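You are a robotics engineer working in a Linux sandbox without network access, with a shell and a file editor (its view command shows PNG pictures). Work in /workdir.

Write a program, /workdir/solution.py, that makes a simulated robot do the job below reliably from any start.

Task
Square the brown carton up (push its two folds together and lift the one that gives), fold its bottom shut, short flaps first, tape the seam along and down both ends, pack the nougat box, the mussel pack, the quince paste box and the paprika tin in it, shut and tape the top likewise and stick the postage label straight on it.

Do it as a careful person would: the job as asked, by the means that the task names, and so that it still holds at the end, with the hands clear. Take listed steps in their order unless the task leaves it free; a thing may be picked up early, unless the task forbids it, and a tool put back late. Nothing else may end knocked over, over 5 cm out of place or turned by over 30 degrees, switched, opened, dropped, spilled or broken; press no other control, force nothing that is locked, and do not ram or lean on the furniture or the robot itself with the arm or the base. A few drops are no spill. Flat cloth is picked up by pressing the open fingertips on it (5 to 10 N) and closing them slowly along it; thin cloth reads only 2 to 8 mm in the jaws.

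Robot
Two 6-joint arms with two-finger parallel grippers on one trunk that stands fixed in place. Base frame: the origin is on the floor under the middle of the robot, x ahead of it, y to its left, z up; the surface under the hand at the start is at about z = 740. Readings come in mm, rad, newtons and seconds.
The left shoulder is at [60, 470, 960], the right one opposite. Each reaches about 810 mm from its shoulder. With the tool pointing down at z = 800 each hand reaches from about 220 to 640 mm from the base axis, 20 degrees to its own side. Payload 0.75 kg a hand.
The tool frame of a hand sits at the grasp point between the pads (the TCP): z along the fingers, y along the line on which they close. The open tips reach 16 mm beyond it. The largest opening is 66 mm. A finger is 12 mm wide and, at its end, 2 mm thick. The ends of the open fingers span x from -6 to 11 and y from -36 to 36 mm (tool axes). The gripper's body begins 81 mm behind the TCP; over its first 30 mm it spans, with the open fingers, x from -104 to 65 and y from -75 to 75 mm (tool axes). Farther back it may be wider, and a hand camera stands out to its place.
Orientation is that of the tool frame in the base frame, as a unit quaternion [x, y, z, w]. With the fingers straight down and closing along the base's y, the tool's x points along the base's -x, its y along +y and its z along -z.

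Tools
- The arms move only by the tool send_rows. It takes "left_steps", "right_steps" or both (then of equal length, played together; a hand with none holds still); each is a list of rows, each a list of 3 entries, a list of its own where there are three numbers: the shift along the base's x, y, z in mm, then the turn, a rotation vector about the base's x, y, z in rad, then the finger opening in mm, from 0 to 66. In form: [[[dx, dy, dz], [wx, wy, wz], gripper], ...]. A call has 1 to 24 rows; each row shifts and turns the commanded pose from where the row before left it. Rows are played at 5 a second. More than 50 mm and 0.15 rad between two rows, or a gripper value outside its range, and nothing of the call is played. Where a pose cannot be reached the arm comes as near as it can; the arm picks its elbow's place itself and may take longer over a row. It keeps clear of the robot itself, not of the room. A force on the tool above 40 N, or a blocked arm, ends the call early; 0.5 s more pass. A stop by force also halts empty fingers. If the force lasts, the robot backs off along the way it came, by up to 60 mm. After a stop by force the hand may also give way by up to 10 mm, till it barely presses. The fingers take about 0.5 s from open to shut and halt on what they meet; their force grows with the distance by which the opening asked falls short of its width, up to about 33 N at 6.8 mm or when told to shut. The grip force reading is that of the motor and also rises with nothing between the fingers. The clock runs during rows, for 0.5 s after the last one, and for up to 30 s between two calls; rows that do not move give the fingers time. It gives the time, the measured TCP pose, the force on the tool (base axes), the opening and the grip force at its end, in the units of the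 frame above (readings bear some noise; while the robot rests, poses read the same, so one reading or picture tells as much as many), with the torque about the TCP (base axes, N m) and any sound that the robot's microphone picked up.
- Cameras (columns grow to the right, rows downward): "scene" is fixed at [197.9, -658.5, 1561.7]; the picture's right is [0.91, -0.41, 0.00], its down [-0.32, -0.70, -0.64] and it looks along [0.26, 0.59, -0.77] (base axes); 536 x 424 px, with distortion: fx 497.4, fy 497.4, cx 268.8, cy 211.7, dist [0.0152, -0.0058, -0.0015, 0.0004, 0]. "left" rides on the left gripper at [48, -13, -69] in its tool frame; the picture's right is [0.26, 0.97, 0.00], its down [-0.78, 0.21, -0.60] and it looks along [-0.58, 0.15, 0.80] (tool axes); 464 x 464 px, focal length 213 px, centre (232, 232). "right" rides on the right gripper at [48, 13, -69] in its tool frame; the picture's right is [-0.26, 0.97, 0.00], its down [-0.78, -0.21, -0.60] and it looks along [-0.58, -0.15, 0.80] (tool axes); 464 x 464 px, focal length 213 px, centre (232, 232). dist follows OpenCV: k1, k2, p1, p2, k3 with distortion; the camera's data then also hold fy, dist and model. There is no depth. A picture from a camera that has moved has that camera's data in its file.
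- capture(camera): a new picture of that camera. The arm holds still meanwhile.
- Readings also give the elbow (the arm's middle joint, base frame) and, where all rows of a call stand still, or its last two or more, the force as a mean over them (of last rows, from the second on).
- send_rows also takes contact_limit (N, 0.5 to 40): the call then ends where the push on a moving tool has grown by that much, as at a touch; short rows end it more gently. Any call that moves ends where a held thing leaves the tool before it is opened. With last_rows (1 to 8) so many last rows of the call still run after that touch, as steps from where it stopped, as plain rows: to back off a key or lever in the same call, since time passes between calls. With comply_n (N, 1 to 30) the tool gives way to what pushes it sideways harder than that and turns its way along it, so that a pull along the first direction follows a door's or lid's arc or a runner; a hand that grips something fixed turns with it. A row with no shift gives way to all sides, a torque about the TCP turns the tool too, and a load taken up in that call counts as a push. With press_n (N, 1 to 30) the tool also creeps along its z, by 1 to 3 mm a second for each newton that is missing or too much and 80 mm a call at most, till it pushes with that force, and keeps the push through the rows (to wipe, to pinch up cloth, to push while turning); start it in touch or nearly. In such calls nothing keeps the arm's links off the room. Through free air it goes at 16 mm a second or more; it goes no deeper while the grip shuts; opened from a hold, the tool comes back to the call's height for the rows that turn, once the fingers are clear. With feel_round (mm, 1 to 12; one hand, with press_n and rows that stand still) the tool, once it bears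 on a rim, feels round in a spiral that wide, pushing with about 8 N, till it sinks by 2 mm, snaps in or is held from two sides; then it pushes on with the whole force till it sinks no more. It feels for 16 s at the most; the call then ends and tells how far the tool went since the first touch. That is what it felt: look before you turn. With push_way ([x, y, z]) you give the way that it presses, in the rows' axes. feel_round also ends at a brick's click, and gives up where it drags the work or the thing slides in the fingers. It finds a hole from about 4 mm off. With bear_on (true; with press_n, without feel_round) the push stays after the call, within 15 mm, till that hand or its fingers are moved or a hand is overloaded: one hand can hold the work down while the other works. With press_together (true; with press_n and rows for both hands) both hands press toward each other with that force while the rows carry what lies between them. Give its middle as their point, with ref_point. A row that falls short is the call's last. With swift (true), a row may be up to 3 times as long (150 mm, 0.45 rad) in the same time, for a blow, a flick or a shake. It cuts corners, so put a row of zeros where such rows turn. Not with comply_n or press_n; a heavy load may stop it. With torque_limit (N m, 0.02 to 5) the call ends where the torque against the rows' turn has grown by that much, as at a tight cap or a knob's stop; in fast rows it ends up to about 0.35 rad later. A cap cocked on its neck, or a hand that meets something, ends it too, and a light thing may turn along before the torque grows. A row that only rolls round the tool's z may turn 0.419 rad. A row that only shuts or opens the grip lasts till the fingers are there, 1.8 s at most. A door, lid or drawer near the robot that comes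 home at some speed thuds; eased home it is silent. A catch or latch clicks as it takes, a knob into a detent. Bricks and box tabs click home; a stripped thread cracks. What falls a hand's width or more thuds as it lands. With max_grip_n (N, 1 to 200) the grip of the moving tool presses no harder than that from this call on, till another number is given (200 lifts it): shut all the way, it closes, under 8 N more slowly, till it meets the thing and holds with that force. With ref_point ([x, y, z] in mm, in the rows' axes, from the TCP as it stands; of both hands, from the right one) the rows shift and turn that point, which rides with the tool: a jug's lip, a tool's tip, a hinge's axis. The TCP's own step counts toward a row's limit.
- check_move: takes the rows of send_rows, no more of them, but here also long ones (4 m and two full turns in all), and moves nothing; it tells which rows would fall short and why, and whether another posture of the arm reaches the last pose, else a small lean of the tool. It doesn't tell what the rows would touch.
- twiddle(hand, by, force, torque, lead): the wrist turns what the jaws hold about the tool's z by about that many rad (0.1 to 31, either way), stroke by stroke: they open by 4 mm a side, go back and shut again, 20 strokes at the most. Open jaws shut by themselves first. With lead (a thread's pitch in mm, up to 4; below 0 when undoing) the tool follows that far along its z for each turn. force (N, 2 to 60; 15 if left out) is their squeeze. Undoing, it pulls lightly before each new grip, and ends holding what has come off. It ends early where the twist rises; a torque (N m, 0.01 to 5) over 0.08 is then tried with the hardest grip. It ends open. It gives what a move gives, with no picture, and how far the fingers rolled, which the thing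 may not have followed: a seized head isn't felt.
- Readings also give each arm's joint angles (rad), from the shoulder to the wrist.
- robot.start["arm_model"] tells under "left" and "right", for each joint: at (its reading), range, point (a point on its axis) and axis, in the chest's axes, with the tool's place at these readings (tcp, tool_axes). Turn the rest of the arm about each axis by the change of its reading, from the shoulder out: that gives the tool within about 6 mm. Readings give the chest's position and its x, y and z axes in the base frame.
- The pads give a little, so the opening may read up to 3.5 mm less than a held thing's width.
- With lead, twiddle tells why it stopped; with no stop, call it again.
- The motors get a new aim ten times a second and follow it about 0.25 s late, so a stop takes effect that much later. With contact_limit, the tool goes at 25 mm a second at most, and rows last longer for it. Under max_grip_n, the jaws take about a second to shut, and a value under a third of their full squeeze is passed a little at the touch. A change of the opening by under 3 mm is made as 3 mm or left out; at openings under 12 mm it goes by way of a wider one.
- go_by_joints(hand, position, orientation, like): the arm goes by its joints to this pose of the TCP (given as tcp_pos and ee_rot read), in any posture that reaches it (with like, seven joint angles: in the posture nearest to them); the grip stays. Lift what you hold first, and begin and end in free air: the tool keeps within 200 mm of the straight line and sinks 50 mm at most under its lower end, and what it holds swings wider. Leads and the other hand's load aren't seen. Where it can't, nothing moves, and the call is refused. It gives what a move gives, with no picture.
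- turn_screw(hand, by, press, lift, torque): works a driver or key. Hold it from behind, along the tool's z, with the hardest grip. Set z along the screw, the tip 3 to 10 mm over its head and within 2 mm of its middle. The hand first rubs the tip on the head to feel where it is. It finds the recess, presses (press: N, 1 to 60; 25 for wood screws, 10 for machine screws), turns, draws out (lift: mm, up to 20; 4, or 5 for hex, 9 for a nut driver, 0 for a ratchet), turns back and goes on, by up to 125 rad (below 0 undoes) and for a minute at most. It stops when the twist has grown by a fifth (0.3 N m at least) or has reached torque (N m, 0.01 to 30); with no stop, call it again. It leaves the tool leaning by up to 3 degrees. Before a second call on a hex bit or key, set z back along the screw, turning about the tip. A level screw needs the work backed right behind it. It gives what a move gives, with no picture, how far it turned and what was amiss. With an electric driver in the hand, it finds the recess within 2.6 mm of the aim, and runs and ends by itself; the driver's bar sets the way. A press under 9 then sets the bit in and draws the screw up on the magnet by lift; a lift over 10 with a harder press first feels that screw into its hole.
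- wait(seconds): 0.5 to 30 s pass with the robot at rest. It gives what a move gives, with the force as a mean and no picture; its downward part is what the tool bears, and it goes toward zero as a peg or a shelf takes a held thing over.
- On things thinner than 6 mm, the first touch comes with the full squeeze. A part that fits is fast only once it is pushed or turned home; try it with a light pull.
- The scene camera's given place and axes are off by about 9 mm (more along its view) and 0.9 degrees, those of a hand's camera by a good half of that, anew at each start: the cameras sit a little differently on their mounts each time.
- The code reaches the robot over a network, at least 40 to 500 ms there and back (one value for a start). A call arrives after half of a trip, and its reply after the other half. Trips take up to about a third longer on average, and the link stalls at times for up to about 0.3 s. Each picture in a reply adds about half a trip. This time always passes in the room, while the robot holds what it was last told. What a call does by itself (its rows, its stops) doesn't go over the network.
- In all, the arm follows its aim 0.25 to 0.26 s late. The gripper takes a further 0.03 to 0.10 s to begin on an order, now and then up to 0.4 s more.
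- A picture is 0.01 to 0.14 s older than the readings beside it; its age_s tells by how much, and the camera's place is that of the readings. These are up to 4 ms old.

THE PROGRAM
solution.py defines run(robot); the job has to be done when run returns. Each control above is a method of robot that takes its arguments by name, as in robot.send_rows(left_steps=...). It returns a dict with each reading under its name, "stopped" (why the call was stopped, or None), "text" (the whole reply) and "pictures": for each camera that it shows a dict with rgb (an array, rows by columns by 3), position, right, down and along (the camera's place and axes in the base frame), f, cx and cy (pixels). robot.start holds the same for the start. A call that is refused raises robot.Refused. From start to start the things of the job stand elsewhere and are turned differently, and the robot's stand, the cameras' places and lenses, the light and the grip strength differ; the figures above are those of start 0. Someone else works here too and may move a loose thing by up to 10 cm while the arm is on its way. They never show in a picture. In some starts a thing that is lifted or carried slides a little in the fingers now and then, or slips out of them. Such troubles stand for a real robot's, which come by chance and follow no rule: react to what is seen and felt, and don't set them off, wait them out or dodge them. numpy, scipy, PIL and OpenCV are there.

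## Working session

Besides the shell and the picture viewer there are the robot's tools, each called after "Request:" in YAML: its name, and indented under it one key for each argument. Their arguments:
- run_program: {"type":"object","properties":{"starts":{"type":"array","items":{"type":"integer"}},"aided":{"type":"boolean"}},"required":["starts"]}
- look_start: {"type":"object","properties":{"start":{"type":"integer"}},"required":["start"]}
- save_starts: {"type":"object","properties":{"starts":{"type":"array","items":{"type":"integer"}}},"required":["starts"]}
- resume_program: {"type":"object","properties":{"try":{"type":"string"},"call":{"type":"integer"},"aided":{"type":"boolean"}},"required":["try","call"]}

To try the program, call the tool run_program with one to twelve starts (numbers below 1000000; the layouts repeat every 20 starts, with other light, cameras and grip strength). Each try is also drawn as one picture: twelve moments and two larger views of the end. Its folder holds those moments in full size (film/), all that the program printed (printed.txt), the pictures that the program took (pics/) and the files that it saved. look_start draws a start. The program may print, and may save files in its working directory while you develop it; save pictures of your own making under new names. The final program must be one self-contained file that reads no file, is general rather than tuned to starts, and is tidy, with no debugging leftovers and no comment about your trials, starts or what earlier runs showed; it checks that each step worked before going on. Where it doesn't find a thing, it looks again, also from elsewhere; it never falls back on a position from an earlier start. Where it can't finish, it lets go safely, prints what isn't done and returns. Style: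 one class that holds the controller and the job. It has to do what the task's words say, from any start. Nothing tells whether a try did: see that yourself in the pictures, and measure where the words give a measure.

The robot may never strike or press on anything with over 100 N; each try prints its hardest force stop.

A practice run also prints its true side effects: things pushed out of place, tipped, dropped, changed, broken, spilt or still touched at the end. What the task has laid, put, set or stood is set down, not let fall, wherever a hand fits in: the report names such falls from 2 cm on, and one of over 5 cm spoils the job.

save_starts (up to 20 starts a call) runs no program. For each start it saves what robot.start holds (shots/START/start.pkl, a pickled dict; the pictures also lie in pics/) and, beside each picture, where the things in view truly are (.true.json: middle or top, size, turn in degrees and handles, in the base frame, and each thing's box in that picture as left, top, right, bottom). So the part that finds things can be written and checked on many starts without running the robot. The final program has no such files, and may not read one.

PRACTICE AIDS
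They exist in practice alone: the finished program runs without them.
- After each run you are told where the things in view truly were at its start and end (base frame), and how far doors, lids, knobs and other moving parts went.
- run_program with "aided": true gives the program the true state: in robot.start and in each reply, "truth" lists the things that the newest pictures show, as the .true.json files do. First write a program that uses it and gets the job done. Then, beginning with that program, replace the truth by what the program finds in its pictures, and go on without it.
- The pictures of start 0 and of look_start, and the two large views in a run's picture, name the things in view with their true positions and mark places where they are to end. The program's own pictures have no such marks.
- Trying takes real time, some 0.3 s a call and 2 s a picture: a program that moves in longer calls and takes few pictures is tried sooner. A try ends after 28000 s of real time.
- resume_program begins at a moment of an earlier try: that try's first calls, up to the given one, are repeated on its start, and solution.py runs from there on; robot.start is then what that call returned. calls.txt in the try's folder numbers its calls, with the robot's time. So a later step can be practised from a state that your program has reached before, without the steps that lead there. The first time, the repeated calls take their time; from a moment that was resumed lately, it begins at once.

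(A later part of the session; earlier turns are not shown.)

```bash
cd /workdir; cat src/50_square.py
```

```text
    # ------------------------------------------------------------------ squaring the carton up

    def plan_open(self, flat):
        """The left tips stop one fold and later its wall; a tip of the right hand pushes the other fold and lifts it."""
        along, across, _ = flat.rot.T
        fold = flat.pos * [1, 1, 0] + self.table * Z - ((LENGTH + WIDTH) / 2 + 10) * along
        tilt, aside, side, roll = grid([22, 24, 27], np.arange(-40, 41, 10), [-36, -18, 0, 18, 36], [0, 180])
        rot, raised = (frame(np.outer(np.tan(np.radians(lean)), along) + np.outer(np.tan(np.radians(aside)), across) - Z,
                             x=along) @ spin(Z, roll) for lean in (tilt, tilt * 0 + 33))
        left_side = np.outer(side, across)
        low = touching(fold + left_side, -along, rot) + touching(np.zeros(3), Z, rot) + rot @ TIP
        early, late, right_side, roll = grid([12, 18, 24], [25, 35, 45], [-36, 0, 36], [0, 180])
        left, right, cost = [], [], 0.0

        def pad(ahead, height, part):
            tool = frame(tilted(early + part * (late - early), heading(-along)), y=along)
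            point = fold + ahead * along + np.outer(right_side, across) + height * Z
            right.append((point - tool @ (TIP + OPEN / 2 * Y), tool @ spin(Z, roll)))

        for ahead, height in ((377, 45), (377, 0), (352, 0)):
            left.append((low + height * Z, rot))
            pad(ahead, height, 0)
        for angle, push, climb in ((13, 3, 0), (35, 3, 0), (55, 6, 0), (70, 6, 22), (85, 6, 42), (100, 6, 58), (85, 3, 58),
                                   (70, 0, 58), (52, -4, 58)):
            carton = self.opened(flat, angle)
            w = wall(carton, LEFT)
            point = w.middle + left_side + BOARD * w.out + (WIDTH / 2 - climb) * w.along
            left.append((touching(point, w.out, raised), raised) if climb else (low, rot))
            cost = np.maximum(cost, crowding("left", *left[-1], carton))
            way = vec(LENGTH + WIDTH * np.cos(np.radians(angle)), WIDTH * np.sin(np.radians(angle)))
            pad(*(way - push * unit(way) - (0, 5)), np.clip((angle - 14) / 50, 0, 1))
        left.append((left[-1][0] + 70 * Z - 30 * along, raised))
        pad(LENGTH + 135, 185, 1)
        cost = cost + np.abs(tilt - 24) / 3 + np.abs(aside) / 15 + np.abs(side) / 30
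        limits = dict(want=12, least=0, touch=("table", "board"), ignore=("carton",))
        return [self.choose("left", *stacked(left), cost, opening=0, **limits),
                self.choose("right", *stacked(right), np.abs(early - 18) / 6 + np.abs(late - 35) / 15 + np.abs(right_side) / 30,
                            **limits)]

    def opened(self, flat, angle=48.0):
        """The carton as it should lie once it is opened."""
        back = 10 + WIDTH / 2 * (1 - np.cos(np.radians(angle)))
        return set_on(changed(flat, pos=flat.pos - back * flat.rot[:, 0], angle=angle), self.table)

    def buckle(self, strokes, along, height):
        """Squeezes the folds together, the right hand at a height, and lifts one; tells whether the carton gave."""
        def squeeze(force):
            return {"left": force * along - 8 * Z, "right": -force * along}

        def span():
            return norm(self.tip("left") - self.tip("right"))

        right = strokes[1]
        right.pos[:, 2] += height - right.pos[2, 2]
        self.trace(strokes, [1], pushes=squeeze(0))
        self.trace(strokes, [2], 4)
        for _ in range(3):
            short = height - self.pose("right")[0][2]
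            if abs(short) > 0.8:
                right.pos[:, 2] += short * (1 if short > 0 else 0.5)
                self.trace(strokes, [2, 2])
        self.press(squeeze(6))
        flat = span()
        for marks, force in (([3], 12), ([3] * 6, 22), ([4], 5)):
            self.trace(strokes, marks, 6.5, pushes=squeeze(force))
            if self.pose("left")[0][2] > strokes[0].pos[2, 2] + 4.5:
                raise RuntimeError("the left tips went over the fold")
        if span() < flat - 8:
            return True
        self.trace(strokes, [2], 10, pushes=squeeze(0))
        return False

    def open_up(self):
        flat, strokes = self.carton, self.plan_open(self.carton)
        right, along = strokes[1], flat.rot[:, 0]
        self.set_about(*strokes)
        self.point["right"] = TIP + OPEN / 2 * Y * np.sign(along @ right.rot[1] @ Y)
        self.glide({s.hand: [(s.pos[1] + 8 * Z, s.rot[1])] for s in strokes}, 7)
        self.touch_down()
        for stroke in strokes:
            stroke.pos[:, 2] += self.pose(stroke.hand)[0][2] - stroke.pos[1, 2]
        ground = right.pos[1, 2]
        if not any(self.buckle(strokes, along, ground + higher) for higher in (8.5, 7, 10, 5.5)):
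            raise RuntimeError("the carton did not open")
        self.trace(strokes, [5], 7, pushes={"left": -8 * Z, "right": np.zeros(3)})
        if norm(self.pose("right")[0] - right.pos[5]) > 16:
            raise RuntimeError("the carton did not open far")
        self.trace(strokes, [6], 7, pushes={"left": np.zeros(3)})
        self.trace(strokes, [7, 8], 7)
        self.call("wait", seconds=3)
        self.trace(strokes, range(9, 12), 7)
        self.believe(self.opened(flat))
        self.trace(strokes, [12])
        self.point["right"] = TIP
        if self.see_carton(shear=30).angle < 25:
            raise RuntimeError("the carton fell flat again")

    def plan_shove(self, lying, target):
        """The open fingers push the lying carton on by the edge of its upper flap, in line with its middle."""
        f, move = flap(lying, BOTTOM, BACK), target.pos - lying.pos
        edge = f.hinge + FLAP * f.way
        edge += f.along * ((lying.pos + move * ((edge - lying.pos) @ f.way) / (move @ f.way) - edge) @ f.along)
        tilt, roll = grid(np.arange(-20, 41, 10), [0, 180])
        rot = frame(tilted(tilt, heading(f.way)), y=f.along) @ spin(Z, roll)
        pos = edge + np.outer(10 + tilt / 10, f.way) - 14 * Z - rot @ TIP
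        path = [(pos + off * f.way + part * move + above * Z, rot)
                for off, part, above in ((8, 0, 60), (8, 0, 0), (0, 1, 0), (12, 1, 0), (12, 1, 60))]
        return [self.choose("right", *stacked(path), np.abs(tilt) / 20 + crowding("right", pos, rot, lying), opening=50,
                            ignore=("carton",))]

    def shove(self, target):
        stroke, = self.plan_shove(self.carton, target)
        self.set_about(stroke)
        self.trace([stroke], [1, 2, 3], 10)
        self.believe(target)
        self.trace([stroke], [4])
        self.see_carton(shear=10)

    def way_to_stand(self, lying, shoves):
        """The least strain of standing the carton up, and the one of some shoves (how far, how much aside) that it takes."""
        best = Record(strain=self.strain(self.plan_stand, lying), target=None)
        for far, veer in shoves:
            if best.strain > 5:
                target = pushed_on(lying, far, veer)
                strain = self.strain(lambda there: self.plan_shove(lying, there) + self.plan_stand(there), target) + 2
                best = Record(strain=strain, target=target) if strain < best.strain else best
        return best

    def plan_stand(self, lying):
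        """The right hand lifts the upper flap of the near end until the carton stands on its far end."""
        along, target = lying.rot[:, 0], self.stood(lying)
        far = flap(target, TOP, FRONT)
        pivot = far.hinge + FLAP * far.way
        side, skew, bend, roll = grid([-60, -30, 0, 30], np.arange(-75, 76, 15), np.arange(0, 41, 10), [0, 180])
        start = turned(target, spin(along, 90), pivot)

        def pinch(carton, bend):
            f = flap(carton, BOTTOM, BACK, 0)
            rot = spin(f.along, bend)
            return (f.hinge + rot @ (f.way * (FLAP - 10) + f.out * BOARD / 2) + np.outer(side, f.along),
                    rot @ astride(f, skew, roll))

        pos, rot = pinch(lying, 0 * bend)[0], pinch(lying, bend)[1]
        path = [(pos - 45 * rot[..., 2], rot), (pos, rot), pinch(lying, bend)]
        for angle in (15, 30, 45, 60, 75, 90):
            carton = turned(target, spin(along, 90 - angle), pivot)
            carton.pos = carton.pos + (lying.pos - start.pos) * max(1 - angle / 60, 0) + 10 * Z * (angle < 60)
            path.append(pinch(carton, bend * max(1 - angle / 45, 0)))
        path.append((path[-1][0] - 45 * path[-1][1][..., 2], path[-1][1]))
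        cost = crowding("right", *path[1], lying) + crowding("right", *path[-2], target)
        beside = [carton_boxes(lying)[f"carton flap {BOTTOM}{index}"] for index in (RIGHT, LEFT)]
        cost += np.maximum(6 - room_from(beside, hand_balls("right", 44)[0], *path[1]), 0)
        cost += bend / 12 + 8 * (bend > 30) + np.abs(skew) / 50 + np.abs(side + 15) / 50
        return [self.choose("right", *stacked(path), cost, opening=44, ignore=("carton",))]

    def stood(self, lying):
        carton = set_on(turned(lying, spin(lying.rot[:, 0], -90)), self.table)
        return changed(carton, pos=carton.pos + X * (np.clip(carton.pos[0], self.table_edge + 120, 420) - carton.pos[0]))

    def stand_up(self):
        stroke, = self.plan_stand(self.carton)
        self.set_about(stroke)
        self.trace([stroke], [1], 15)
        self.knead(stroke, 2, 14, 5)
        self.pinch_flap()
        self.trace([stroke], range(3, 9), 15)
        self.believe(self.stood(self.carton))
        self.set_grip("right", 36)
        self.trace([stroke], [9])
        self.see_carton(shear=30)

    def plan_bend(self, carton):
        """The right hand holds the back wall by its flap while the left one pushes the folds well past square."""
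        angles = [carton.angle] * 2 + list(np.linspace(carton.angle, 150, 7)[1:]) + [115, 90, 72, 72]
        side, skew, roll = grid([-40, -20, 0, 20], [-30, -15, 0, 15, 30, 45], [0, 180])
        tilt, aside, left_roll = grid([40, 50, 60], [-30, -15, 0, 15, 30], [0, 180])
        right, left, right_cost, left_cost = [], [], 0.0, 0.0
        for j, angle in enumerate(angles):
            there, off = changed(carton, angle=angle), 45 * (j in (0, len(angles) - 1))
            f = flap(there, BOTTOM, BACK, 0)
            rot = astride(f, skew, roll)
            right.append((f.hinge + f.way * (FLAP - 16) + f.out * BOARD / 2 + np.outer(side, f.along)
                          - off * rot[..., 2], rot))
            f = flap(there, BOTTOM, LEFT, 0)
            rot = frame(tilted(tilt, heading(carton.rot[:, 0] - f.out) + aside), x=-Z) @ spin(Z, left_roll)
            point = f.hinge + 35 * f.way + 36 * f.along + f.out * (BOARD + 10 * (j < 2 or j > 9)) + off * (Z + 0.4 * f.out)
            left.append((touching(point, f.out, rot), rot))
            if j in (1, 4, 7):
                right_cost = np.maximum(right_cost, crowding("right", *right[-1], there))
                left_cost = np.maximum(left_cost, crowding("left", *left[-1], there))
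        right = self.choose("right", *stacked(right), right_cost + np.abs(skew - 10) / 30 + np.abs(side + 20) / 40,
                            opening=36, ignore=("carton",))
        left = self.choose("left", *stacked(left), left_cost + np.abs(tilt - 50) / 15 + np.abs(aside) / 30,
                           opening=0, ignore=("carton",), beside=right)
        return [right, left]

    def bend_square(self):
        strokes = self.plan_bend(self.carton)
        self.set_about(*strokes)
        self.trace(strokes, [1], 15)
        self.pinch_flap()
        self.trace(strokes, range(2, 8), 8)
        self.call("wait", seconds=5)
        self.trace(strokes, range(8, 11), 10)
        self.believe(changed(self.carton, angle=76.0))
        self.set_grip("right", 36)
        self.trace(strokes, [11])
        self.see_carton(shear=20, loose=[BOTTOM])

    def square_up(self):
        def whole_plan(flat):
            return self.plan_open(flat) + [self.way_to_stand(pushed_on(self.opened(flat, 44.0), -10), [(100, -8)])]

        for _ in range(12):
            if self.carton.angle < 20 and self.carton.rot[2, 2] > 0.9:
                self.bring(whole_plan, self.drag, (420, -230, -75), (45, 70, 20))
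                self.attempt(self.open_up)
            elif self.carton.rot[2, 1] > -0.9:
                target = self.way_to_stand(self.carton, itertools.product((50, 80, 110), (0, -10, 10))).target
                self.attempt(*(self.shove, target) if target else (self.stand_up,))
            elif self.carton.angle < 68:
                self.bring(self.plan_bend, self.carry, (*self.carton.pos[:2], heading(self.carton.rot[:, 0])))
                self.attempt(self.bend_square)
            else:
                return
        raise RuntimeError("the carton does not stand square")
```

```bash
cd /workdir; cat src/00_head.py src/20_motion.py
```

```text
"""Squares up a flat carton, shuts and tapes its bottom, packs it, seals it and labels it.

Lengths are in mm and poses are true poses in the base frame: the joint readings plus
offsets that the program finds from its own pictures.
"""
import itertools
from contextlib import suppress
from types import SimpleNamespace as Record

import cv2
import numpy as np
from scipy.sparse.csgraph import dijkstra
from scipy.spatial.transform import Rotation

X, Y, Z = np.eye(3)
SIDE = {"left": -1.0, "right": 1.0}
OTHER = {"left": "right", "right": "left"}
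CAMERAS = ("left", "right", "scene")
TABLE = 740.0

# The arms.
LOW = np.array([-3.054, -1.815, 0.035, -3.054, -1.832, -3.054])
HIGH = np.array([3.054, 1.221, 3.106, 3.054, 2.199, 3.054])
UPPER_ARM, ELBOW_BEND, FOREARM, HAND = np.hypot(300, 60), np.arctan2(60, 300), 300.0, 199.7
STIFFNESS = np.array([200.0, 300.0, 300.0, 100.0, 100.0, 30.0])
JOINT_COST = np.array([1.5, 1.5, 1.2, 0.6, 0.7, 0.5])
TIP = np.array([0.0, 0.0, 16.0])
# The balls (x, y, z, radius) round a hand that the robot keeps clear of its own body.
SHELL = np.array([(0, 0, -32, 49), (0, 45, -80, 31), (0, -45, -80, 31), (-85, 0, -112, 28), (42, 0, -86, 22),
                  (0, 0, -150, 25), (0, 0, -200, 25)], float)
OPEN = 66.0
ANCHOR = 24.0  # the force with which one hand holds the carton down while the other tapes it

# The first look round: where each hand's camera goes, the spot of the table it looks at, and its roll.
SURVEY = {"left": [(350, 0, 1000, 450, 200, 0), (300, 400, 1050, 400, 150, -30), (300, 0, 1000, 400, -200, -30),
                   (330, 100, 1120, 560, 0, 0), (380, 50, 1000, 400, -150, 150), (350, 50, 1000, 400, 200, 150),
                   (380, 220, 1120, 450, 100, 120), (500, 350, 1000, 450, 200, 30), (250, 100, 1000, 450, 200, 90),
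                   (330, 250, 1150, 480, 150, 0)],
          "right": [(350, 0, 1000, 450, -200, 0), (400, -150, 1000, 500, 50, 30), (350, -100, 1000, 400, 100, 150),
                    (350, -150, 1000, 500, 0, -120), (250, -350, 1000, 450, -450, 120),
                    (500, -400, 1050, 400, -200, -90), (480, -300, 1000, 400, -500, -90),
                    (250, -600, 1050, 450, -500, 30), (330, -450, 1130, 500, -400, -60), (330, -200, 1130, 520, -200, 0)]}

# The carton: its inner size, its flaps and its board. Walls go front, right, back, left; ends go bottom, top.
LENGTH, WIDTH, FLAP, BOARD = 210.0, 145.0, 73.0, 3.7
FRONT, RIGHT, BACK, LEFT = range(4)
BOTTOM, TOP = range(2)
HINGE = (48.5, 45.0, 48.5, 45.0)
HALF_LONG, HALF_WIDE = LENGTH / 2 + BOARD, WIDTH / 2 + BOARD
LIKELY, SURE = 0.26, 0.33  # how well its edges show where the carton is taken to be

# The other things: sizes, and the tones (with their spread) that they show against white.
GOODS = {"nougat box": ((135, 52, 22), "cream"), "mussel pack": ((100, 56, 28), "blue"),
         "quince paste box": ((70, 50, 36), "yellow"), "paprika tin": ((48, 38, 66), "red")}
SLOTS = {"nougat box": (-63, 0), "mussel pack": (65, 0), "quince paste box": (0, 28), "paprika tin": (0, -40)}
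LABEL, FEEDER, TRAY = (114, 76), (118, 120, 75), 8.0
GUN_GRIP, GUN_WIDTH, ROLLER = np.array([-52.0, -18.0, -9.0]), 21.7, np.array([141.5, -50.5, 0.0])
COLOURS = {"wood": ((-0.37, 0.25, 0.33), (0.4, 0.06, 0.08)), "card": ((-0.24, 0.16, 0.32), (0.4, 0.04, 0.07)),
           "white": ((0.1, 0, 0), (0.3, 0.04, 0.05)), "cream": ((0, 0.055, 0.11), (0.4, 0.055, 0.065)),
           "blue": ((-0.65, -0.43, -0.4), (0.6, 0.25, 0.22)), "yellow": ((-0.1, 0.11, 1.1), (0.5, 0.12, 0.45)),
           "red": ((-0.8, 0.98, 0.28), (0.6, 0.33, 0.35)), "orange": ((-0.5, 0.37, 0.72), (0.5, 0.12, 0.25)),
           "slate": ((-0.85, -0.05, -0.09), (0.4, 0.07, 0.09))}

class Packer:
    """The arms' controller, the eyes and the job."""

    def __init__(self, robot):
        self.robot = robot
        self.now = robot.start
        self.rng = np.random.default_rng(0)
        self.offset = {h: np.zeros(6) for h in SIDE}
        self.grip = {h: OPEN for h in SIDE}
        self.load = {h: np.zeros((0, 4)) for h in SIDE}
        self.point = {h: TIP for h in SIDE}
        self.aim, self.slip, self.trim, self.push, self.sent = {}, {}, {}, {}, {}
        for hand in SIDE:
            self.restart(hand)
        self.table, self.table_edge = TABLE, 0.0
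        self.body = [box((0, 0, 724), (360, 1400, 200))] + [box(shoulder(h) - 100 * Z, (200, 200, 120), corner=100) for h in SIDE]
        self.world = {"stand": box((0, 0, 730), (350, 1400, 200))}
        self.errors = {camera: np.zeros(12) for camera in CAMERAS}
        self.mount, self.white, self.things, self.held, self.homes = {}, {}, {}, {}, {}
        self.troubles = RuntimeError, robot.Refused
        self.carton, self.doubted, self.taped, self.sealed = None, None, set(), set()
        self.passed, self.parked, self.inside = set(), set(), {}
        self.heard, self.daring, self.firmer = "", 0, 0

    # ------------------------------------------------------------------ readings

    def call(self, name, **arguments):
        reply = getattr(self.robot, name)(**arguments)
        if "t" in reply:
            self.now = reply
            self.heard += str(reply.get("heard", ""))
        return reply

    def reading(self, hand):
        """The joint angles as read, freed of their noise by the steadier reading of the tool's pose."""
        rough = np.delete(np.array(self.now[hand + "_joint angles"], float), 2)
        fine = inverse(hand, *self.read_pose(hand), rough[4] < 0)
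        return fine if np.abs(fine - rough).max() < 0.02 else rough

    def read_pose(self, hand):
        return (np.array(self.now[hand + "_tcp_pos"], float),
                Rotation.from_quat(self.now[hand + "_ee_rot"]).as_matrix())

    def joints(self, hand):
        return self.reading(hand) + self.offset[hand]

    def pose(self, hand):
        """Where the tool is."""
        return forward(hand, self.joints(hand))

    def goal(self, hand):
        """Where the tool was last told to be."""
        return forward(hand, self.aim[hand] + self.offset[hand])

    def tip(self, hand):
        """Where the point that the hand works with is."""
        pos, rot = self.pose(hand)
        return pos + rot @ self.point[hand]

    def gap(self, hand):
        return self.now[hand + "_finger_gap"]

    def pushing(self):
        return tuple(hand for hand in SIDE if self.push[hand].any())

    def restart(self, hand):
        """Takes the arm to be told to stay where it is, as it is after a stop."""
        self.aim[hand] = self.reading(hand)
        self.slip[hand], self.trim[hand], self.push[hand] = np.zeros(6), np.zeros(6), np.zeros(3)
        self.sent[hand] = forward(hand, self.aim[hand] - joint_drag(hand, self.aim[hand])[0])

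    # ------------------------------------------------------------------ moving

    def command(self, hand, q):
        """Aims at true joint angles q and gives the angles to command for them."""
        aim = q - self.offset[hand]
        step = aim - self.aim[hand]
        sag, friction = joint_drag(hand, aim)
        self.slip[hand] = np.clip(self.slip[hand] + step / 0.001, -1, 1)
        self.trim[hand] = self.trim[hand] * np.exp(-np.abs(step) / 0.25)
        self.aim[hand] = aim
        give = joint_give(hand, q, self.push[hand], self.point[hand]) if self.push[hand].any() else 0
        return aim - sag + self.slip[hand] * friction + self.trim[hand] + give

    def follow(self, paths, grips=None, pushes=None, **options):
        """Plays joint paths (one row each entry) of one or both hands.

        On the way, the force that a hand pushes with changes evenly to the one in pushes, and stays.
        """
        self.grip.update(grips or {})
        rows = {hand: [] for hand in paths}
        count = max(map(len, paths.values()))
        for i in range(count):
            for hand, force in (pushes or {}).items():
                self.push[hand] = self.push[hand] + (force - self.push[hand]) / (count - i)
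            poses = {h: forward(h, self.command(h, path[min(i, len(path) - 1)])) for h, path in paths.items()}
            size = max(max(norm(pos - self.sent[h][0]) / 49, norm(rotvec(rot @ self.sent[h][1].T)) / 0.147)
                       for h, (pos, rot) in poses.items())
            for hand, pose in poses.items():
                for pos, rot in zip(*between(self.sent[hand], pose, int(size) + 1)):
                    shift = np.round(pos - self.sent[hand][0], 1)
                    swing = np.round(rotvec(rot @ self.sent[hand][1].T), 3)
                    self.sent[hand] = self.sent[hand][0] + shift, turn(swing) @ self.sent[hand][1]
                    rows[hand].append([shift.tolist(), swing.tolist(), float(self.grip[hand])])
        for first in range(0, len(rows[hand]), 24):
            reply = self.call("send_rows", **{h + "_steps": r[first:first + 24] for h, r in rows.items()}, **options)
            short = [h for h in paths if any(key.startswith(h + " hand out of reach") for key in reply)]
            if reply["stopped"] or short:
                for hand in SIDE if reply["stopped"] else paths:
                    self.restart(hand)
                    if short:
                        self.by_joints(hand, self.joints(hand))
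                raise RuntimeError(reply["stopped"] or f"the {short[0]} hand fell short")

    def solve(self, hand, pos, rot):
        """The joint path for a row of tool poses, in the wrist's present posture."""
        path = inverse(hand, np.asarray(pos, float), rot, self.aim[hand][4] + self.offset[hand][4] < 0)
        if np.isnan(path).any():
            raise RuntimeError(f"the {hand} hand cannot reach")
        return path

    def glide(self, ways, step=25.0, **options):
        """Moves hands in step with each other along straight lines through their lists of poses."""
        last, paths = {hand: self.goal(hand) for hand in ways}, {hand: [] for hand in ways}
        for poses in zip(*ways.values()):
            poses = dict(zip(ways, poses))
            count = max(max(norm(pos - last[h][0]) / step, norm(rotvec(rot @ last[h][1].T)) / 0.1, 1)
                        for h, (pos, rot) in poses.items())
            for hand, pose in poses.items():
                paths[hand] += list(self.solve(hand, *between(last[hand], pose, int(np.ceil(count - 1e-6)))))
            last = poses
        self.follow(paths, **options)

    def trace(self, strokes, marks, step=25.0, **options):
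        """Moves hands through some waypoints of their strokes."""
        self.glide({s.hand: [(s.pos[j], s.rot[j]) for j in marks] for s in strokes}, step, **options)

    def shift(self, hand, *moves, step=25.0, **options):
        pos, rot = self.goal(hand)
        self.glide({hand: [(pos + move, rot) for move in np.cumsum(moves, 0)]}, step, **options)

    def press(self, pushes, rows=4):
        """Changes the forces that hands push with where they are."""
        self.follow({h: [self.aim[h] + self.offset[h]] * rows for h in pushes}, pushes=pushes)

    def set_grip(self, hand, opening, rows=3, **options):
        self.follow({hand: [self.aim[hand] + self.offset[hand]] * rows}, {hand: opening}, **options)

    def settle(self, *hands, tolerance=2.0):
        """Nudges hands in free air until they stand where they were told to."""
        for _ in range(3):
            paths = {}
            for hand in hands:
                if norm(self.pose(hand)[0] - self.goal(hand)[0]) > tolerance:
                    error = self.reading(hand) - self.aim[hand]
                    error = np.where(np.abs(error) > vec(1.5, 1.5, 2, 4, 4, 6) / 1000, np.clip(error, -0.04, 0.04), 0)
                    way = np.where(error == 0, self.slip[hand], -np.sign(error))
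                    # A joint that must turn back is led short, so that it does not overshoot.
                    short = 0.2 * (way - self.slip[hand]) * joint_drag(hand, self.aim[hand])[1]
                    self.trim[hand], self.slip[hand] = self.trim[hand] - error - short, way
                    paths[hand] = [self.aim[hand] + self.offset[hand]] * 2
            if not paths:
                return
            self.follow(paths)

    def held_up(self):
        """How far each hand stays above where it was told to be."""
        return vec(*(self.pose(hand)[0][2] - self.goal(hand)[0][2] for hand in SIDE))

    def sink(self, hands, by, **options):
        self.glide({hand: [(self.goal(hand)[0] - by * Z, self.goal(hand)[1])] for hand in hands}, 4, **options)

    def touch_down(self):
        """Lowers each hand little by little until it rests on the table."""
        free = self.held_up()
        for _ in range(7):
            free = np.minimum(free, self.held_up())
            aloft = list(itertools.compress(SIDE, self.held_up() - free < 3.5))
            if aloft:
                self.sink(aloft, 2.5)

    # ------------------------------------------------------------------ planning

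    def balls(self, hand, q, opening=None):
        """Centres and radii of balls that fill the arm, and how many of them (the first) may touch things."""
        fingers, body = hand_balls(hand, self.grip[hand] if opening is None else opening)
        local = np.vstack([self.load[hand], fingers, body])
        elbow, wrist, pos, rot = links(hand, q)
        part = np.linspace(0, 0.85, 6)[:, None]
        centres = np.concatenate([pos[..., None, :] + local[:, :3] @ np.swapaxes(rot, -1, -2),
                                  elbow[..., None, :] + part * (wrist - elbow)[..., None, :]], -2)
        return centres, np.r_[local[:, 3], np.full(6, 38.0)], len(local) - len(body)

    def clearance(self, hand, q, opening=None, touch=(), ignore=(), other=None):
        """How far the arm stays from everything at each of the joint vectors q.

        The fingers and what they hold may meet the things named in touch. The other arm is taken
        to stand at the joint angles other, or where it is.
        """
        centres, radii, soft = self.balls(hand, q, opening)
        lowest, highest = centres.reshape(-1, 3).min(0) - 100, centres.reshape(-1, 3).max(0) + 100
        room = np.full(q.shape[:-1], 60.0)
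        for name, b in self.world.items():
            span = np.abs(b.rot) @ b.half
            if name.startswith(tuple(ignore)) or (b.centre + span < lowest).any() or (b.centre - span > highest).any():
                continue
            first = soft if name.startswith(tuple(touch)) else 0
            room = np.minimum(room, (box_distance(b, centres[..., first:, :]) - radii[first:]).min(-1))
        if lowest[0] < 200 and "stand" not in ignore:
            # The robot refuses to come nearer to its own body, so that room counts threefold.
            room = np.minimum(room, 3 * (room_from(self.body, SHELL, *forward(hand, q - self.offset[hand])) - 6))
        if "arm" not in ignore:
            theirs, their_radii, _ = self.balls(OTHER[hand], self.joints(OTHER[hand]) if other is None else other)
            room = np.minimum(room, apart(centres, radii, theirs, their_radii) - 10)
        return room

    def choose(self, hand, pos, rot, cost=0.0, want=20.0, least=3.0, leap=(), opening=OPEN, touch=(), ignore=(),
               beside=None):
        """Picks the best of several strokes, given as poses [option, waypoint].

        Gives a record with the option's index, its poses, its joint angles and its strain (lower is
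        better). From the waypoints in leap, the arm will travel to the next by any way. Meanwhile,
        the other hand may go through the stroke beside.
        """
        pos, rot = np.broadcast_arrays(np.asarray(pos, float)[..., None], rot)
        pos, count, least = pos[..., 0], len(pos), least - self.daring
        q = np.concatenate([inverse(hand, pos, rot, flipped) for flipped in (False, True)])
        read = q - self.offset[hand]
        slack = np.minimum(read - LOW, HIGH - read).min((-1, -2))
        slack = np.minimum(slack, q[..., 2].min(-1) - ELBOW_BEND - 0.38 + self.daring / 100)
        slack = np.minimum(slack, np.abs(read[..., 4]).min(-1) - 0.15)
        steps = np.abs(np.diff(q, axis=1))
        jump = np.delete(steps, list(leap), 1).max((-1, -2), initial=0)
        way_there = 0.3 * np.abs(q[:, 0] - self.joints(hand)) @ JOINT_COST
        score = (np.tile(cost + np.zeros(count), 2) + 10 * np.maximum(0.3 - slack, 0) + way_there
                 + 0.3 * steps[:, list(leap)].sum(1) @ JOINT_COST)
        order = [i for i in np.argsort(score) if slack[i] > 0.05 and jump[i] < 1.2 and score[i] < np.inf][:1200]
        best = None
        for first in range(0, len(order), 24):
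            some = np.array(order[first:first + 24])
            if best and score[some[0]] > best.score:
                break
            room = self.clearance(hand, q[some], opening, touch, ignore + ("arm",)).min(-1)
            if beside and room.max() > least:
                mine, theirs = self.balls(hand, q[some], opening), self.balls(beside.hand, beside.q, beside.opening)
                for j in range(0, len(beside.q), len(beside.q) // 6 + 1):
                    room = np.minimum(room, apart(mine[0][:, j], mine[1], theirs[0][j], theirs[1]) - 5)
            total = np.where(room > least, score[some] + 0.4 * np.maximum(want - room, 0), np.inf)
            k = np.argmin(total)
            if total[k] < (best.score if best else np.inf):
                index = some[k] % count
                best = Record(hand=hand, index=index, q=q[some[k]], pos=pos[index].copy(), rot=rot[index],
                              score=total[k], strain=total[k] - way_there[some[k]], opening=opening)
        if not best:
            raise RuntimeError(f"the {hand} hand cannot get there")
        return best

    def route(self, hand, start, end, margin=25.0, **contact):
        """Joint waypoints from start to end that keep clear of everything, by a margin if they can."""
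        ends = np.array([start, end])
        end_points = forward(hand, ends)[0]
        end_room = np.minimum(self.clearance(hand, ends, **contact), 0.8 * margin) - 3

        def clear(q):
            away = norm(forward(hand, q)[0][:, None] - end_points) + 60 * norm((q[:, None] - ends)[..., 3:])
            return self.clearance(hand, q, **contact) > np.minimum(end_room + margin * away / 125, margin).min(-1)

        def passable(a, b):
            return clear(np.linspace(a, b, int(np.abs(b - a) @ JOINT_COST / 0.07) + 3)).all()

        if passable(start, end):
            return [end]
        nodes = [start, end]
        for q in ends:
            pos, rot = forward(hand, q)
            ways = [Z, -rot[:, 2], unit(Z - rot[:, 2] + 1e-6), unit(shoulder(hand) + 400 * Z - pos)]
            lifted = pos + np.array([way * far for way in ways for far in (40, 90, 160, 250)])
            nodes += list(inverse(hand, lifted, np.broadcast_to(rot, (len(lifted), 3, 3)), q[4] < 0))
        nodes = np.array([q for q in nodes if not np.isnan(q).any()])
        for spread in (0.15, 0.3, 0.5):
            a, b = (nodes[self.rng.integers(len(nodes), size=90)] for _ in range(2))
            mixed = a + self.rng.random((90, 1)) * (b - a) + self.rng.normal(0, spread, (90, 6))
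            mixed[:, 1] -= self.rng.random(90) * 2 * spread
            extra = np.vstack([nodes[2:], mixed])
            read = extra - self.offset[hand]
            extra = extra[((read > LOW + 0.08) & (read < HIGH - 0.08)).all(-1) & (extra[:, 2] > 0.4)]
            nodes = np.vstack([ends, extra[clear(extra)]])
            length = norm((nodes[:, None] - nodes) * JOINT_COST) + 0.15
            length[0, 1] = length[1, 0] = np.inf
            passed = set()
            for _ in range(150):
                far, before = dijkstra(length + 0.15 * length ** 2, indices=1, return_predecessors=True)
                if np.isinf(far[0]):
                    break
                chain = [0]
                while chain[-1] != 1:
                    chain.append(before[chain[-1]])
                for i, j in zip(chain, chain[1:]):
                    if (i, j) not in passed and not passable(nodes[i], nodes[j]):
                        length[i, j] = length[j, i] = np.inf
                        break
                    passed.add((i, j))
                else:
                    return list(nodes[chain[1:]])
        if margin > 8:
            return self.route(hand, start, end, margin / 2, **contact)
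        raise RuntimeError(f"no clear way for the {hand} arm")

    def by_joints(self, hand, q, depth=0):
        """One straight move in joint space, for where rows would meet the wrist's singularity."""
        before = self.aim[hand], self.slip[hand], self.trim[hand]
        command = self.command(hand, q)
        pos, rot = forward(hand, command)
        try:
            reply = self.call("go_by_joints", hand=hand, position=pos.tolist(), like=np.insert(command, 2, 0).tolist(),
                              orientation=Rotation.from_matrix(rot).as_quat().tolist())
        except self.robot.Refused as refusal:
            self.aim[hand], self.slip[hand], self.trim[hand] = before
            if depth == 3:
                raise RuntimeError(str(refusal)) from refusal
            middle = (self.aim[hand] + self.offset[hand] + q) / 2
            if abs(middle[4]) < 0.15:
                middle[4] = np.copysign(0.15, middle[4])
            self.by_joints(hand, middle, depth + 1)
            self.by_joints(hand, q, depth + 1)
            return
        self.sent[hand] = pos, rot
        if reply["stopped"]:
            for h in SIDE:
                self.restart(h)
            raise RuntimeError(reply["stopped"])

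    def pass_through(self, hand, waypoints, grips, pace):
        last, path = self.aim[hand] + self.offset[hand], []
        for q in waypoints:
            wrist = vec(last[4], q[4]) - self.offset[hand][4]
            if wrist[0] * wrist[1] < 0 or np.abs(wrist).min() < 0.14:
                if path:
                    self.follow({hand: path}, grips)
                self.by_joints(hand, q)
                path = []
            else:
                pos, rot = forward(hand, np.linspace(last, q, 11))
                rows = max(norm(np.diff(pos, axis=0)).max() * 10 / 45, np.abs(q - last).max() / 0.16,
                           norm(rotvec(rot[1:] @ np.swapaxes(rot[:-1], 1, 2))).max() * 10 / 0.135)
                path += list(np.linspace(last, q, int(rows / pace) + 2)[1:])
            last = q
        self.follow({hand: path + [last]}, grips)
        if np.abs(self.joints(hand) - last).max() > 0.1:
            self.restart(hand)
            raise RuntimeError(f"the {hand} arm did not arrive")

    def travel(self, hand, end, grip=None, pace=1.0):
        """Takes the arm through free air to the joint angles end."""
        grip = self.grip[hand] if grip is None else grip
        if grip != self.grip[hand] and self.clearance(hand, self.joints(hand), OPEN) < 5:
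            self.travel(hand, end, None, pace)
            self.set_grip(hand, grip)
            return
        for tries_left in (2, 1, 0):
            waypoints = self.route(hand, self.aim[hand] + self.offset[hand], end, opening=max(grip, self.grip[hand]))
            try:
                self.pass_through(hand, waypoints, {hand: grip}, pace)
                return
            except RuntimeError:
                if not tries_left or (hand in self.held and self.gap(hand) < 10):
                    raise

    def rest(self, hand):
        self.travel(hand, inverse(hand, vec(280, -520 * SIDE[hand], 1050), frame(-Z, x=-X)))

    def begin(self, *strokes, busy=(), pace=1.0):
        """Takes hands to the starts of their strokes; an arm that is in the way, and not busy, makes room."""
        for stroke in strokes:
            other = OTHER[stroke.hand]
            way = stroke.q if len(strokes) == 1 else stroke.q[:1]
            if other not in busy and self.clearance(stroke.hand, way, ignore=tuple(self.world)).min() < 25:
                self.rest(other)
            self.travel(stroke.hand, stroke.q[0], None if stroke.hand in self.held else stroke.opening, pace)
            busy += (stroke.hand,)
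```

```bash
cd /workdir; cat src/35_handling.py src/40_places.py src/90_job.py
```

```text
    # ------------------------------------------------------------------ taking things and letting go
    # A stroke that takes a thing begins: over it, close to it, at it, lifted a little, lifted clear.

    def approach(self, name, plan):
        """Brings a hand close to a thing, with a last look on the way; gives the stroke that plan made for it."""
        for _ in range(4):
            stroke = plan()
            self.begin(stroke, busy=self.pushing())
            moved = self.spot(name, [self.snapshot(stroke.hand)])
            if moved is None:
                self.find_again(name)
            elif moved < 15:
                stroke, before = plan(), stroke
                if stroke.hand == before.hand and np.abs(stroke.q[0] - before.q[0]).max() < 0.6:
                    self.trace([stroke], [1])
                    self.settle(stroke.hand, tolerance=1.5)
                    return stroke
        raise RuntimeError(f"the {name} cannot be got at")

    def set_about(self, *strokes):
        """Takes hands to the starts of strokes at the carton, and makes sure that it has stayed where it was."""
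        self.begin(*strokes)
        self.settle(*(stroke.hand for stroke in strokes))
        self.check_carton([self.snapshot(camera) for camera in CAMERAS])

    def knead(self, stroke, mark, gap, step=8.0):
        """Goes on to a waypoint while the fingers close on a flap that slides between them."""
        for _ in range(3):
            try:
                self.trace([stroke], [mark], step, grips={"right": gap})
                return
            except RuntimeError as stop:
                if "left the tool" not in str(stop):
                    raise

    def pinch_flap(self):
        self.set_grip("right", 0, max_grip_n=200)
        if not 0.8 < self.gap("right") < 8:
            self.set_grip("right", 36)
            raise RuntimeError("the flap was missed")

    def grasp(self, name, stroke, width, force, balls):
        """Goes on to a thing, grips it and lifts it."""
        hand = stroke.hand
        self.trace([stroke], [2], 10)
        if norm(self.pose(hand)[0] - stroke.pos[2]) > 9:
            raise RuntimeError(f"the fingers did not get round the {name}")
        self.settle(hand)
        self.set_grip(hand, 0, 5, max_grip_n=force)
        if abs(self.gap(hand) - width) > 4.5:
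            self.set_grip(hand, stroke.opening)
            raise RuntimeError(f"the {name} was missed")
        self.held[hand], self.load[hand] = name, balls
        if name != "gun" or name not in self.homes:
            self.homes[name] = stroke, self.things[name]
        self.world = {key: b for key, b in self.world.items() if not key.startswith(name)}
        self.trace([stroke], [3], 6)
        self.trace([stroke], [4], 15)

    def let_go(self, hand, opening):
        self.set_grip(hand, opening, 4)
        self.unload(hand)

    def unload(self, hand):
        self.load[hand], self.point[hand] = np.zeros((0, 4)), TIP
        return self.held.pop(hand)

    def put_back(self, hand):
        """Sets what a hand holds down where it was taken from; the gun, where it lay at first."""
        name = self.held[hand]
        stroke, thing = self.homes[name]
        self.travel(hand, stroke.q[4], pace=0.7)
        self.trace([stroke], [3])
        self.settle(hand)
        self.glide({hand: [(stroke.pos[2] - 3 * Z, stroke.rot[2])]}, 6)
        self.let_go(hand, stroke.opening)
        self.note(name, thing.shape, thing.place)
        self.trace([stroke], [1, 0])

    def withdraw(self, hand):
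        """Stops a hand pushing or pinching, and backs it off by the freest way."""
        if self.push[hand].any():
            self.press({hand: np.zeros(3)}, 2)
        if hand not in self.held:
            self.point[hand] = TIP
        if hand not in self.held and self.gap(hand) > 1.5 and self.grip[hand] < OPEN:
            self.set_grip(hand, min(self.gap(hand) + 25, OPEN))
        pos, rot = self.goal(hand)
        if self.clearance(hand, self.joints(hand)) > 30:
            return
        back = -rot[:, 2]
        ways = unit(np.array([Z, back, Z + back, Z + 2 * back * [1, 1, 0], 3 * Z + back]))
        q = inverse(hand, pos + ways[:, None] * np.linspace(5, 70, 14)[:, None], np.broadcast_to(rot, (5, 14, 3, 3)),
                    self.aim[hand][4] + self.offset[hand][4] < 0)
        room = self.clearance(hand, np.nan_to_num(q))
        merit = np.where(np.isnan(q).any((1, 2)), -np.inf, (room + 4 * np.minimum(room, 0)).mean(-1) + 6 * ways[:, 2])
        self.shift(hand, 70 * ways[np.argmax(merit)], step=15)

    def free_hands(self):
        """Gets both hands clear and empty; gives the things that have slipped from them, and where."""
        lost = [(self.tip(hand), self.unload(hand)) for hand in list(self.held)
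                if self.held[hand] != "label" and self.gap(hand) < 10]
        for step in (self.withdraw, self.withdraw, self.put_back):
            for hand in ("right", "left"):
                if step == self.withdraw or hand in self.held:
                    with suppress(*self.troubles):
                        step(hand)
        return lost

    def attempt(self, step, *arguments):
        """Tries a step; where it fails, frees the hands and looks how things stand.

        A step for which no way was found makes the plans from then on accept a little less room.
        """
        before, readings = self.carton, self.now
        try:
            step(*arguments)
        except self.troubles as trouble:
            print(f"{step.__name__}: {trouble}")
            self.daring = min(self.daring + 3 * (self.now is readings), 9)
            for point, name in self.free_hands():
                self.find_again(name, point)
            self.see_anyhow(before)
    # ------------------------------------------------------------------ finding room for the carton

    def room_for(self, points):
        """How far sets of points stay from the other things, and from hanging too far over the table's edge."""
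        room = np.where(points[..., 2] < self.table + 15, points[..., 0] - self.table_edge + 40, 100)
        for name, b in self.world.items():
            if not name.startswith(("carton", "table")):
                room = np.minimum(room, box_distance(b, points))
        return room.min(-1)

    def strain(self, plan, carton):
        """How hard it would be to carry out a plan with the carton there."""
        room = self.room_for(carton_points(carton))
        self.imagine(carton)
        try:
            return sum(stroke.strain for stroke in plan(carton)) + 0.2 * max(25 - room, 0) if room > -3 else np.inf
        except RuntimeError:
            return np.inf
        finally:
            self.imagine(self.carton)

    def best_place(self, plan, usual, spread):
        """The carton at the place (x, y, yaw) that suits a plan best, here or about the usual one, and the strain there."""
        points = carton_points(put_at(self.carton, 0, 0, 0))
        here = vec(*self.carton.pos[:2], usual[2] + wrap(heading(self.carton.rot[:, 0]) - usual[2], 180))
        best, least, spread = here, self.strain(plan, self.carton), vec(*spread)
        for turn_of_search in range(12):
            wide = np.isinf(least) or not turn_of_search
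            places = self.rng.normal(size=(900, 3)) * spread * np.linspace(0, 1, 900)[:, None] ** 0.25
            places += np.array([usual, usual, here] * 300) if wide else best
            room = self.room_for(placed(points, np.insert(places, 2, 0, axis=1)))
            for place in places[room > 3][:40 if wide else 16]:
                strain = self.strain(plan, put_at(self.carton, *place))
                if strain < least:
                    best, least = place, strain
            self.daring = min(self.daring + 3 * (np.isinf(least) and turn_of_search > 5), 9)
            spread = spread * (1 if np.isinf(least) else 0.6)
            if spread[1] < 8:
                break
        if np.isinf(least):
            raise RuntimeError("there is no room to work on the carton")
        return best, least

    def bring(self, plan, move, usual, spread=(35, 60, 10), slack=2.5):
        """Moves the carton until it stands well for a plan."""
        place, least = self.best_place(plan, usual, spread)
        for attempt in range(7):
            if self.strain(plan, self.carton) < least + slack + attempt:
                return
            self.attempt(move, put_at(self.carton, *place))

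    def reach_toward(self, plan, target):
        """Plans to move the carton to a target, or else as near as it can go; gives where to, and the strokes."""
        def to_go(carton):
            return norm(carton.pos - target.pos) + 150 * norm(rotvec(carton.rot @ target.rot.T))

        def room(carton):
            return min(self.room_for(carton_points(on_the_way(self.carton, carton, part))) for part in (0.25, 0.5, 0.75, 1))

        stops = [on_the_way(self.carton, target, part) for part in (1, 0.75, 0.5, 0.3)]
        stops += [put_at(stop, *vec(*stop.pos[:2], heading(stop.rot[:, 0])) + self.rng.normal(size=3) * (25, 25, 5))
                  for stop in stops * 12]
        least = min(room(self.carton), 2) - 2
        for there in sorted(stops, key=to_go):
            if to_go(there) < 0.85 * to_go(self.carton) and room(there) > least:
                with suppress(RuntimeError):
                    return there, plan(self.carton, there)
        raise RuntimeError("the carton cannot be moved there")

    def plan_drag(self, carton, target, hands=SIDE):
        """A fingertip of each hand presses on top of the carton; the right one alone can shift it, but not turn it."""
        strokes, tops = [], [top_spots(on_the_way(carton, target, part)) for part in (0, 0, 0, 0.5, 1, 1)]
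        off = tops[0] - tops[0].mean(0)
        cost = (norm(off).max() - norm(off)) / 60 if len(hands) > 1 else norm(off)
        for hand in hands:
            rot, tilt, _, _ = tool_options([5, 18, 28, 37, 46], heading(carton.pos - shoulder(hand)) + np.arange(-80, 81, 20))
            i, k = grid(np.arange(len(rot)), np.arange(len(off)))
            pos = np.stack([touching(top[k] + z * Z, Z, rot[i]) for top, z in zip(tops, (50, 8, 0, 0, 0, 60))], 1)
            strokes.append(self.choose(hand, pos, rot[i, None], tilt[i] / 15 + cost[k], 15, opening=0,
                                       touch=("table", "carton", "board"), beside=strokes and strokes[0]))
            taken = off[k[strokes[-1].index]]
            cost = np.where(norm(off - taken) > 100, norm(off + taken) / 50, np.inf)
        return strokes

    def drag(self, target):
        """Slides the flat or the shut carton over the table under the fingertips."""
        try:
            there, strokes = self.reach_toward(self.plan_drag, target)
        except RuntimeError:
            there, strokes = self.reach_toward(lambda *ends: self.plan_drag(*ends, ["right"]),
                                               changed(target, rot=self.carton.rot))
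        hands = [stroke.hand for stroke in strokes]
        self.set_about(*strokes)
        self.trace(strokes, [1])
        self.settle(*hands)
        self.trace(strokes, [2], 3, pushes=dict.fromkeys(hands, -(11 if self.inside else 5) * Z))
        self.trace(strokes, [3, 4], 8)
        self.believe(there)
        self.press(dict.fromkeys(hands, np.zeros(3)), 2)
        self.trace(strokes, [5])
        if there.angle < 20:
            self.see_anyhow(there)
        else:
            self.see_carton()

    def plan_carry(self, carton, target):
        end, poses, costs = upper_end(carton), [], []
        side, skew, roll = grid([-40, -20, 0, 20, 40], [-45, -30, -15, 0, 15, 30, 45], [0, 180])
        for index in (FRONT, BACK):
            path = []
            for part, lift, back in ((0, 0, 40), (0, 0, 0), (0, 6, 0), (0.33, 6, 0), (0.67, 6, 0), (1, 6, 0), (1, 0, 0),
                                     (1, 0, 45)):
                f = flap(on_the_way(carton, target, part), end, index)
                rot = astride(f, skew, roll)
                pos = f.hinge + f.way * (FLAP - 12) + f.out * BOARD / 2 + np.outer(side, f.along)
                path.append((pos + lift * Z - back * rot[..., 2], rot))
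            poses.append(stacked(path))
            costs.append(crowding("right", *path[1], carton) + np.abs(skew) / 30 + np.abs(side) / 30)
        pos, rot = map(np.concatenate, zip(*poses))
        return self.choose("right", pos, rot, np.concatenate(costs), opening=36, ignore=("carton",))

    def carry(self, target):
        """Moves the open carton by one of its long flaps."""
        there, stroke = self.reach_toward(self.plan_carry, target)
        self.set_about(stroke)
        self.trace([stroke], [1], 15)
        self.pinch_flap()
        self.trace([stroke], range(2, 7), 15)
        self.believe(there)
        self.set_grip("right", 36)
        self.trace([stroke], [7])
        self.see_carton(loose=[upper_end(there)], shear=10 * (there.flaps[BOTTOM].max() < 60))
    # ------------------------------------------------------------------ the job

    def steps(self):
        return {"looking over the table": self.survey,
                "squaring the carton up": self.square_up,
                "shutting and taping its bottom": lambda: self.shut(BOTTOM),
                "turning it over": self.turn_over,
                "packing it": self.pack,
                "shutting and taping its top": lambda: self.shut(TOP),
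                "sticking the label on": self.stick_label}

    def work(self):
        steps = self.steps()
        try:
            for name in list(steps):
                steps[name]()
                del steps[name]
        except self.troubles as trouble:
            print(f"Stopped, as {trouble}. Not done: {', '.join(steps)}.")
        self.free_hands()
        for hand in SIDE:
            with suppress(*self.troubles):
                self.rest(hand)


def run(robot):
    Packer(robot).work()
```

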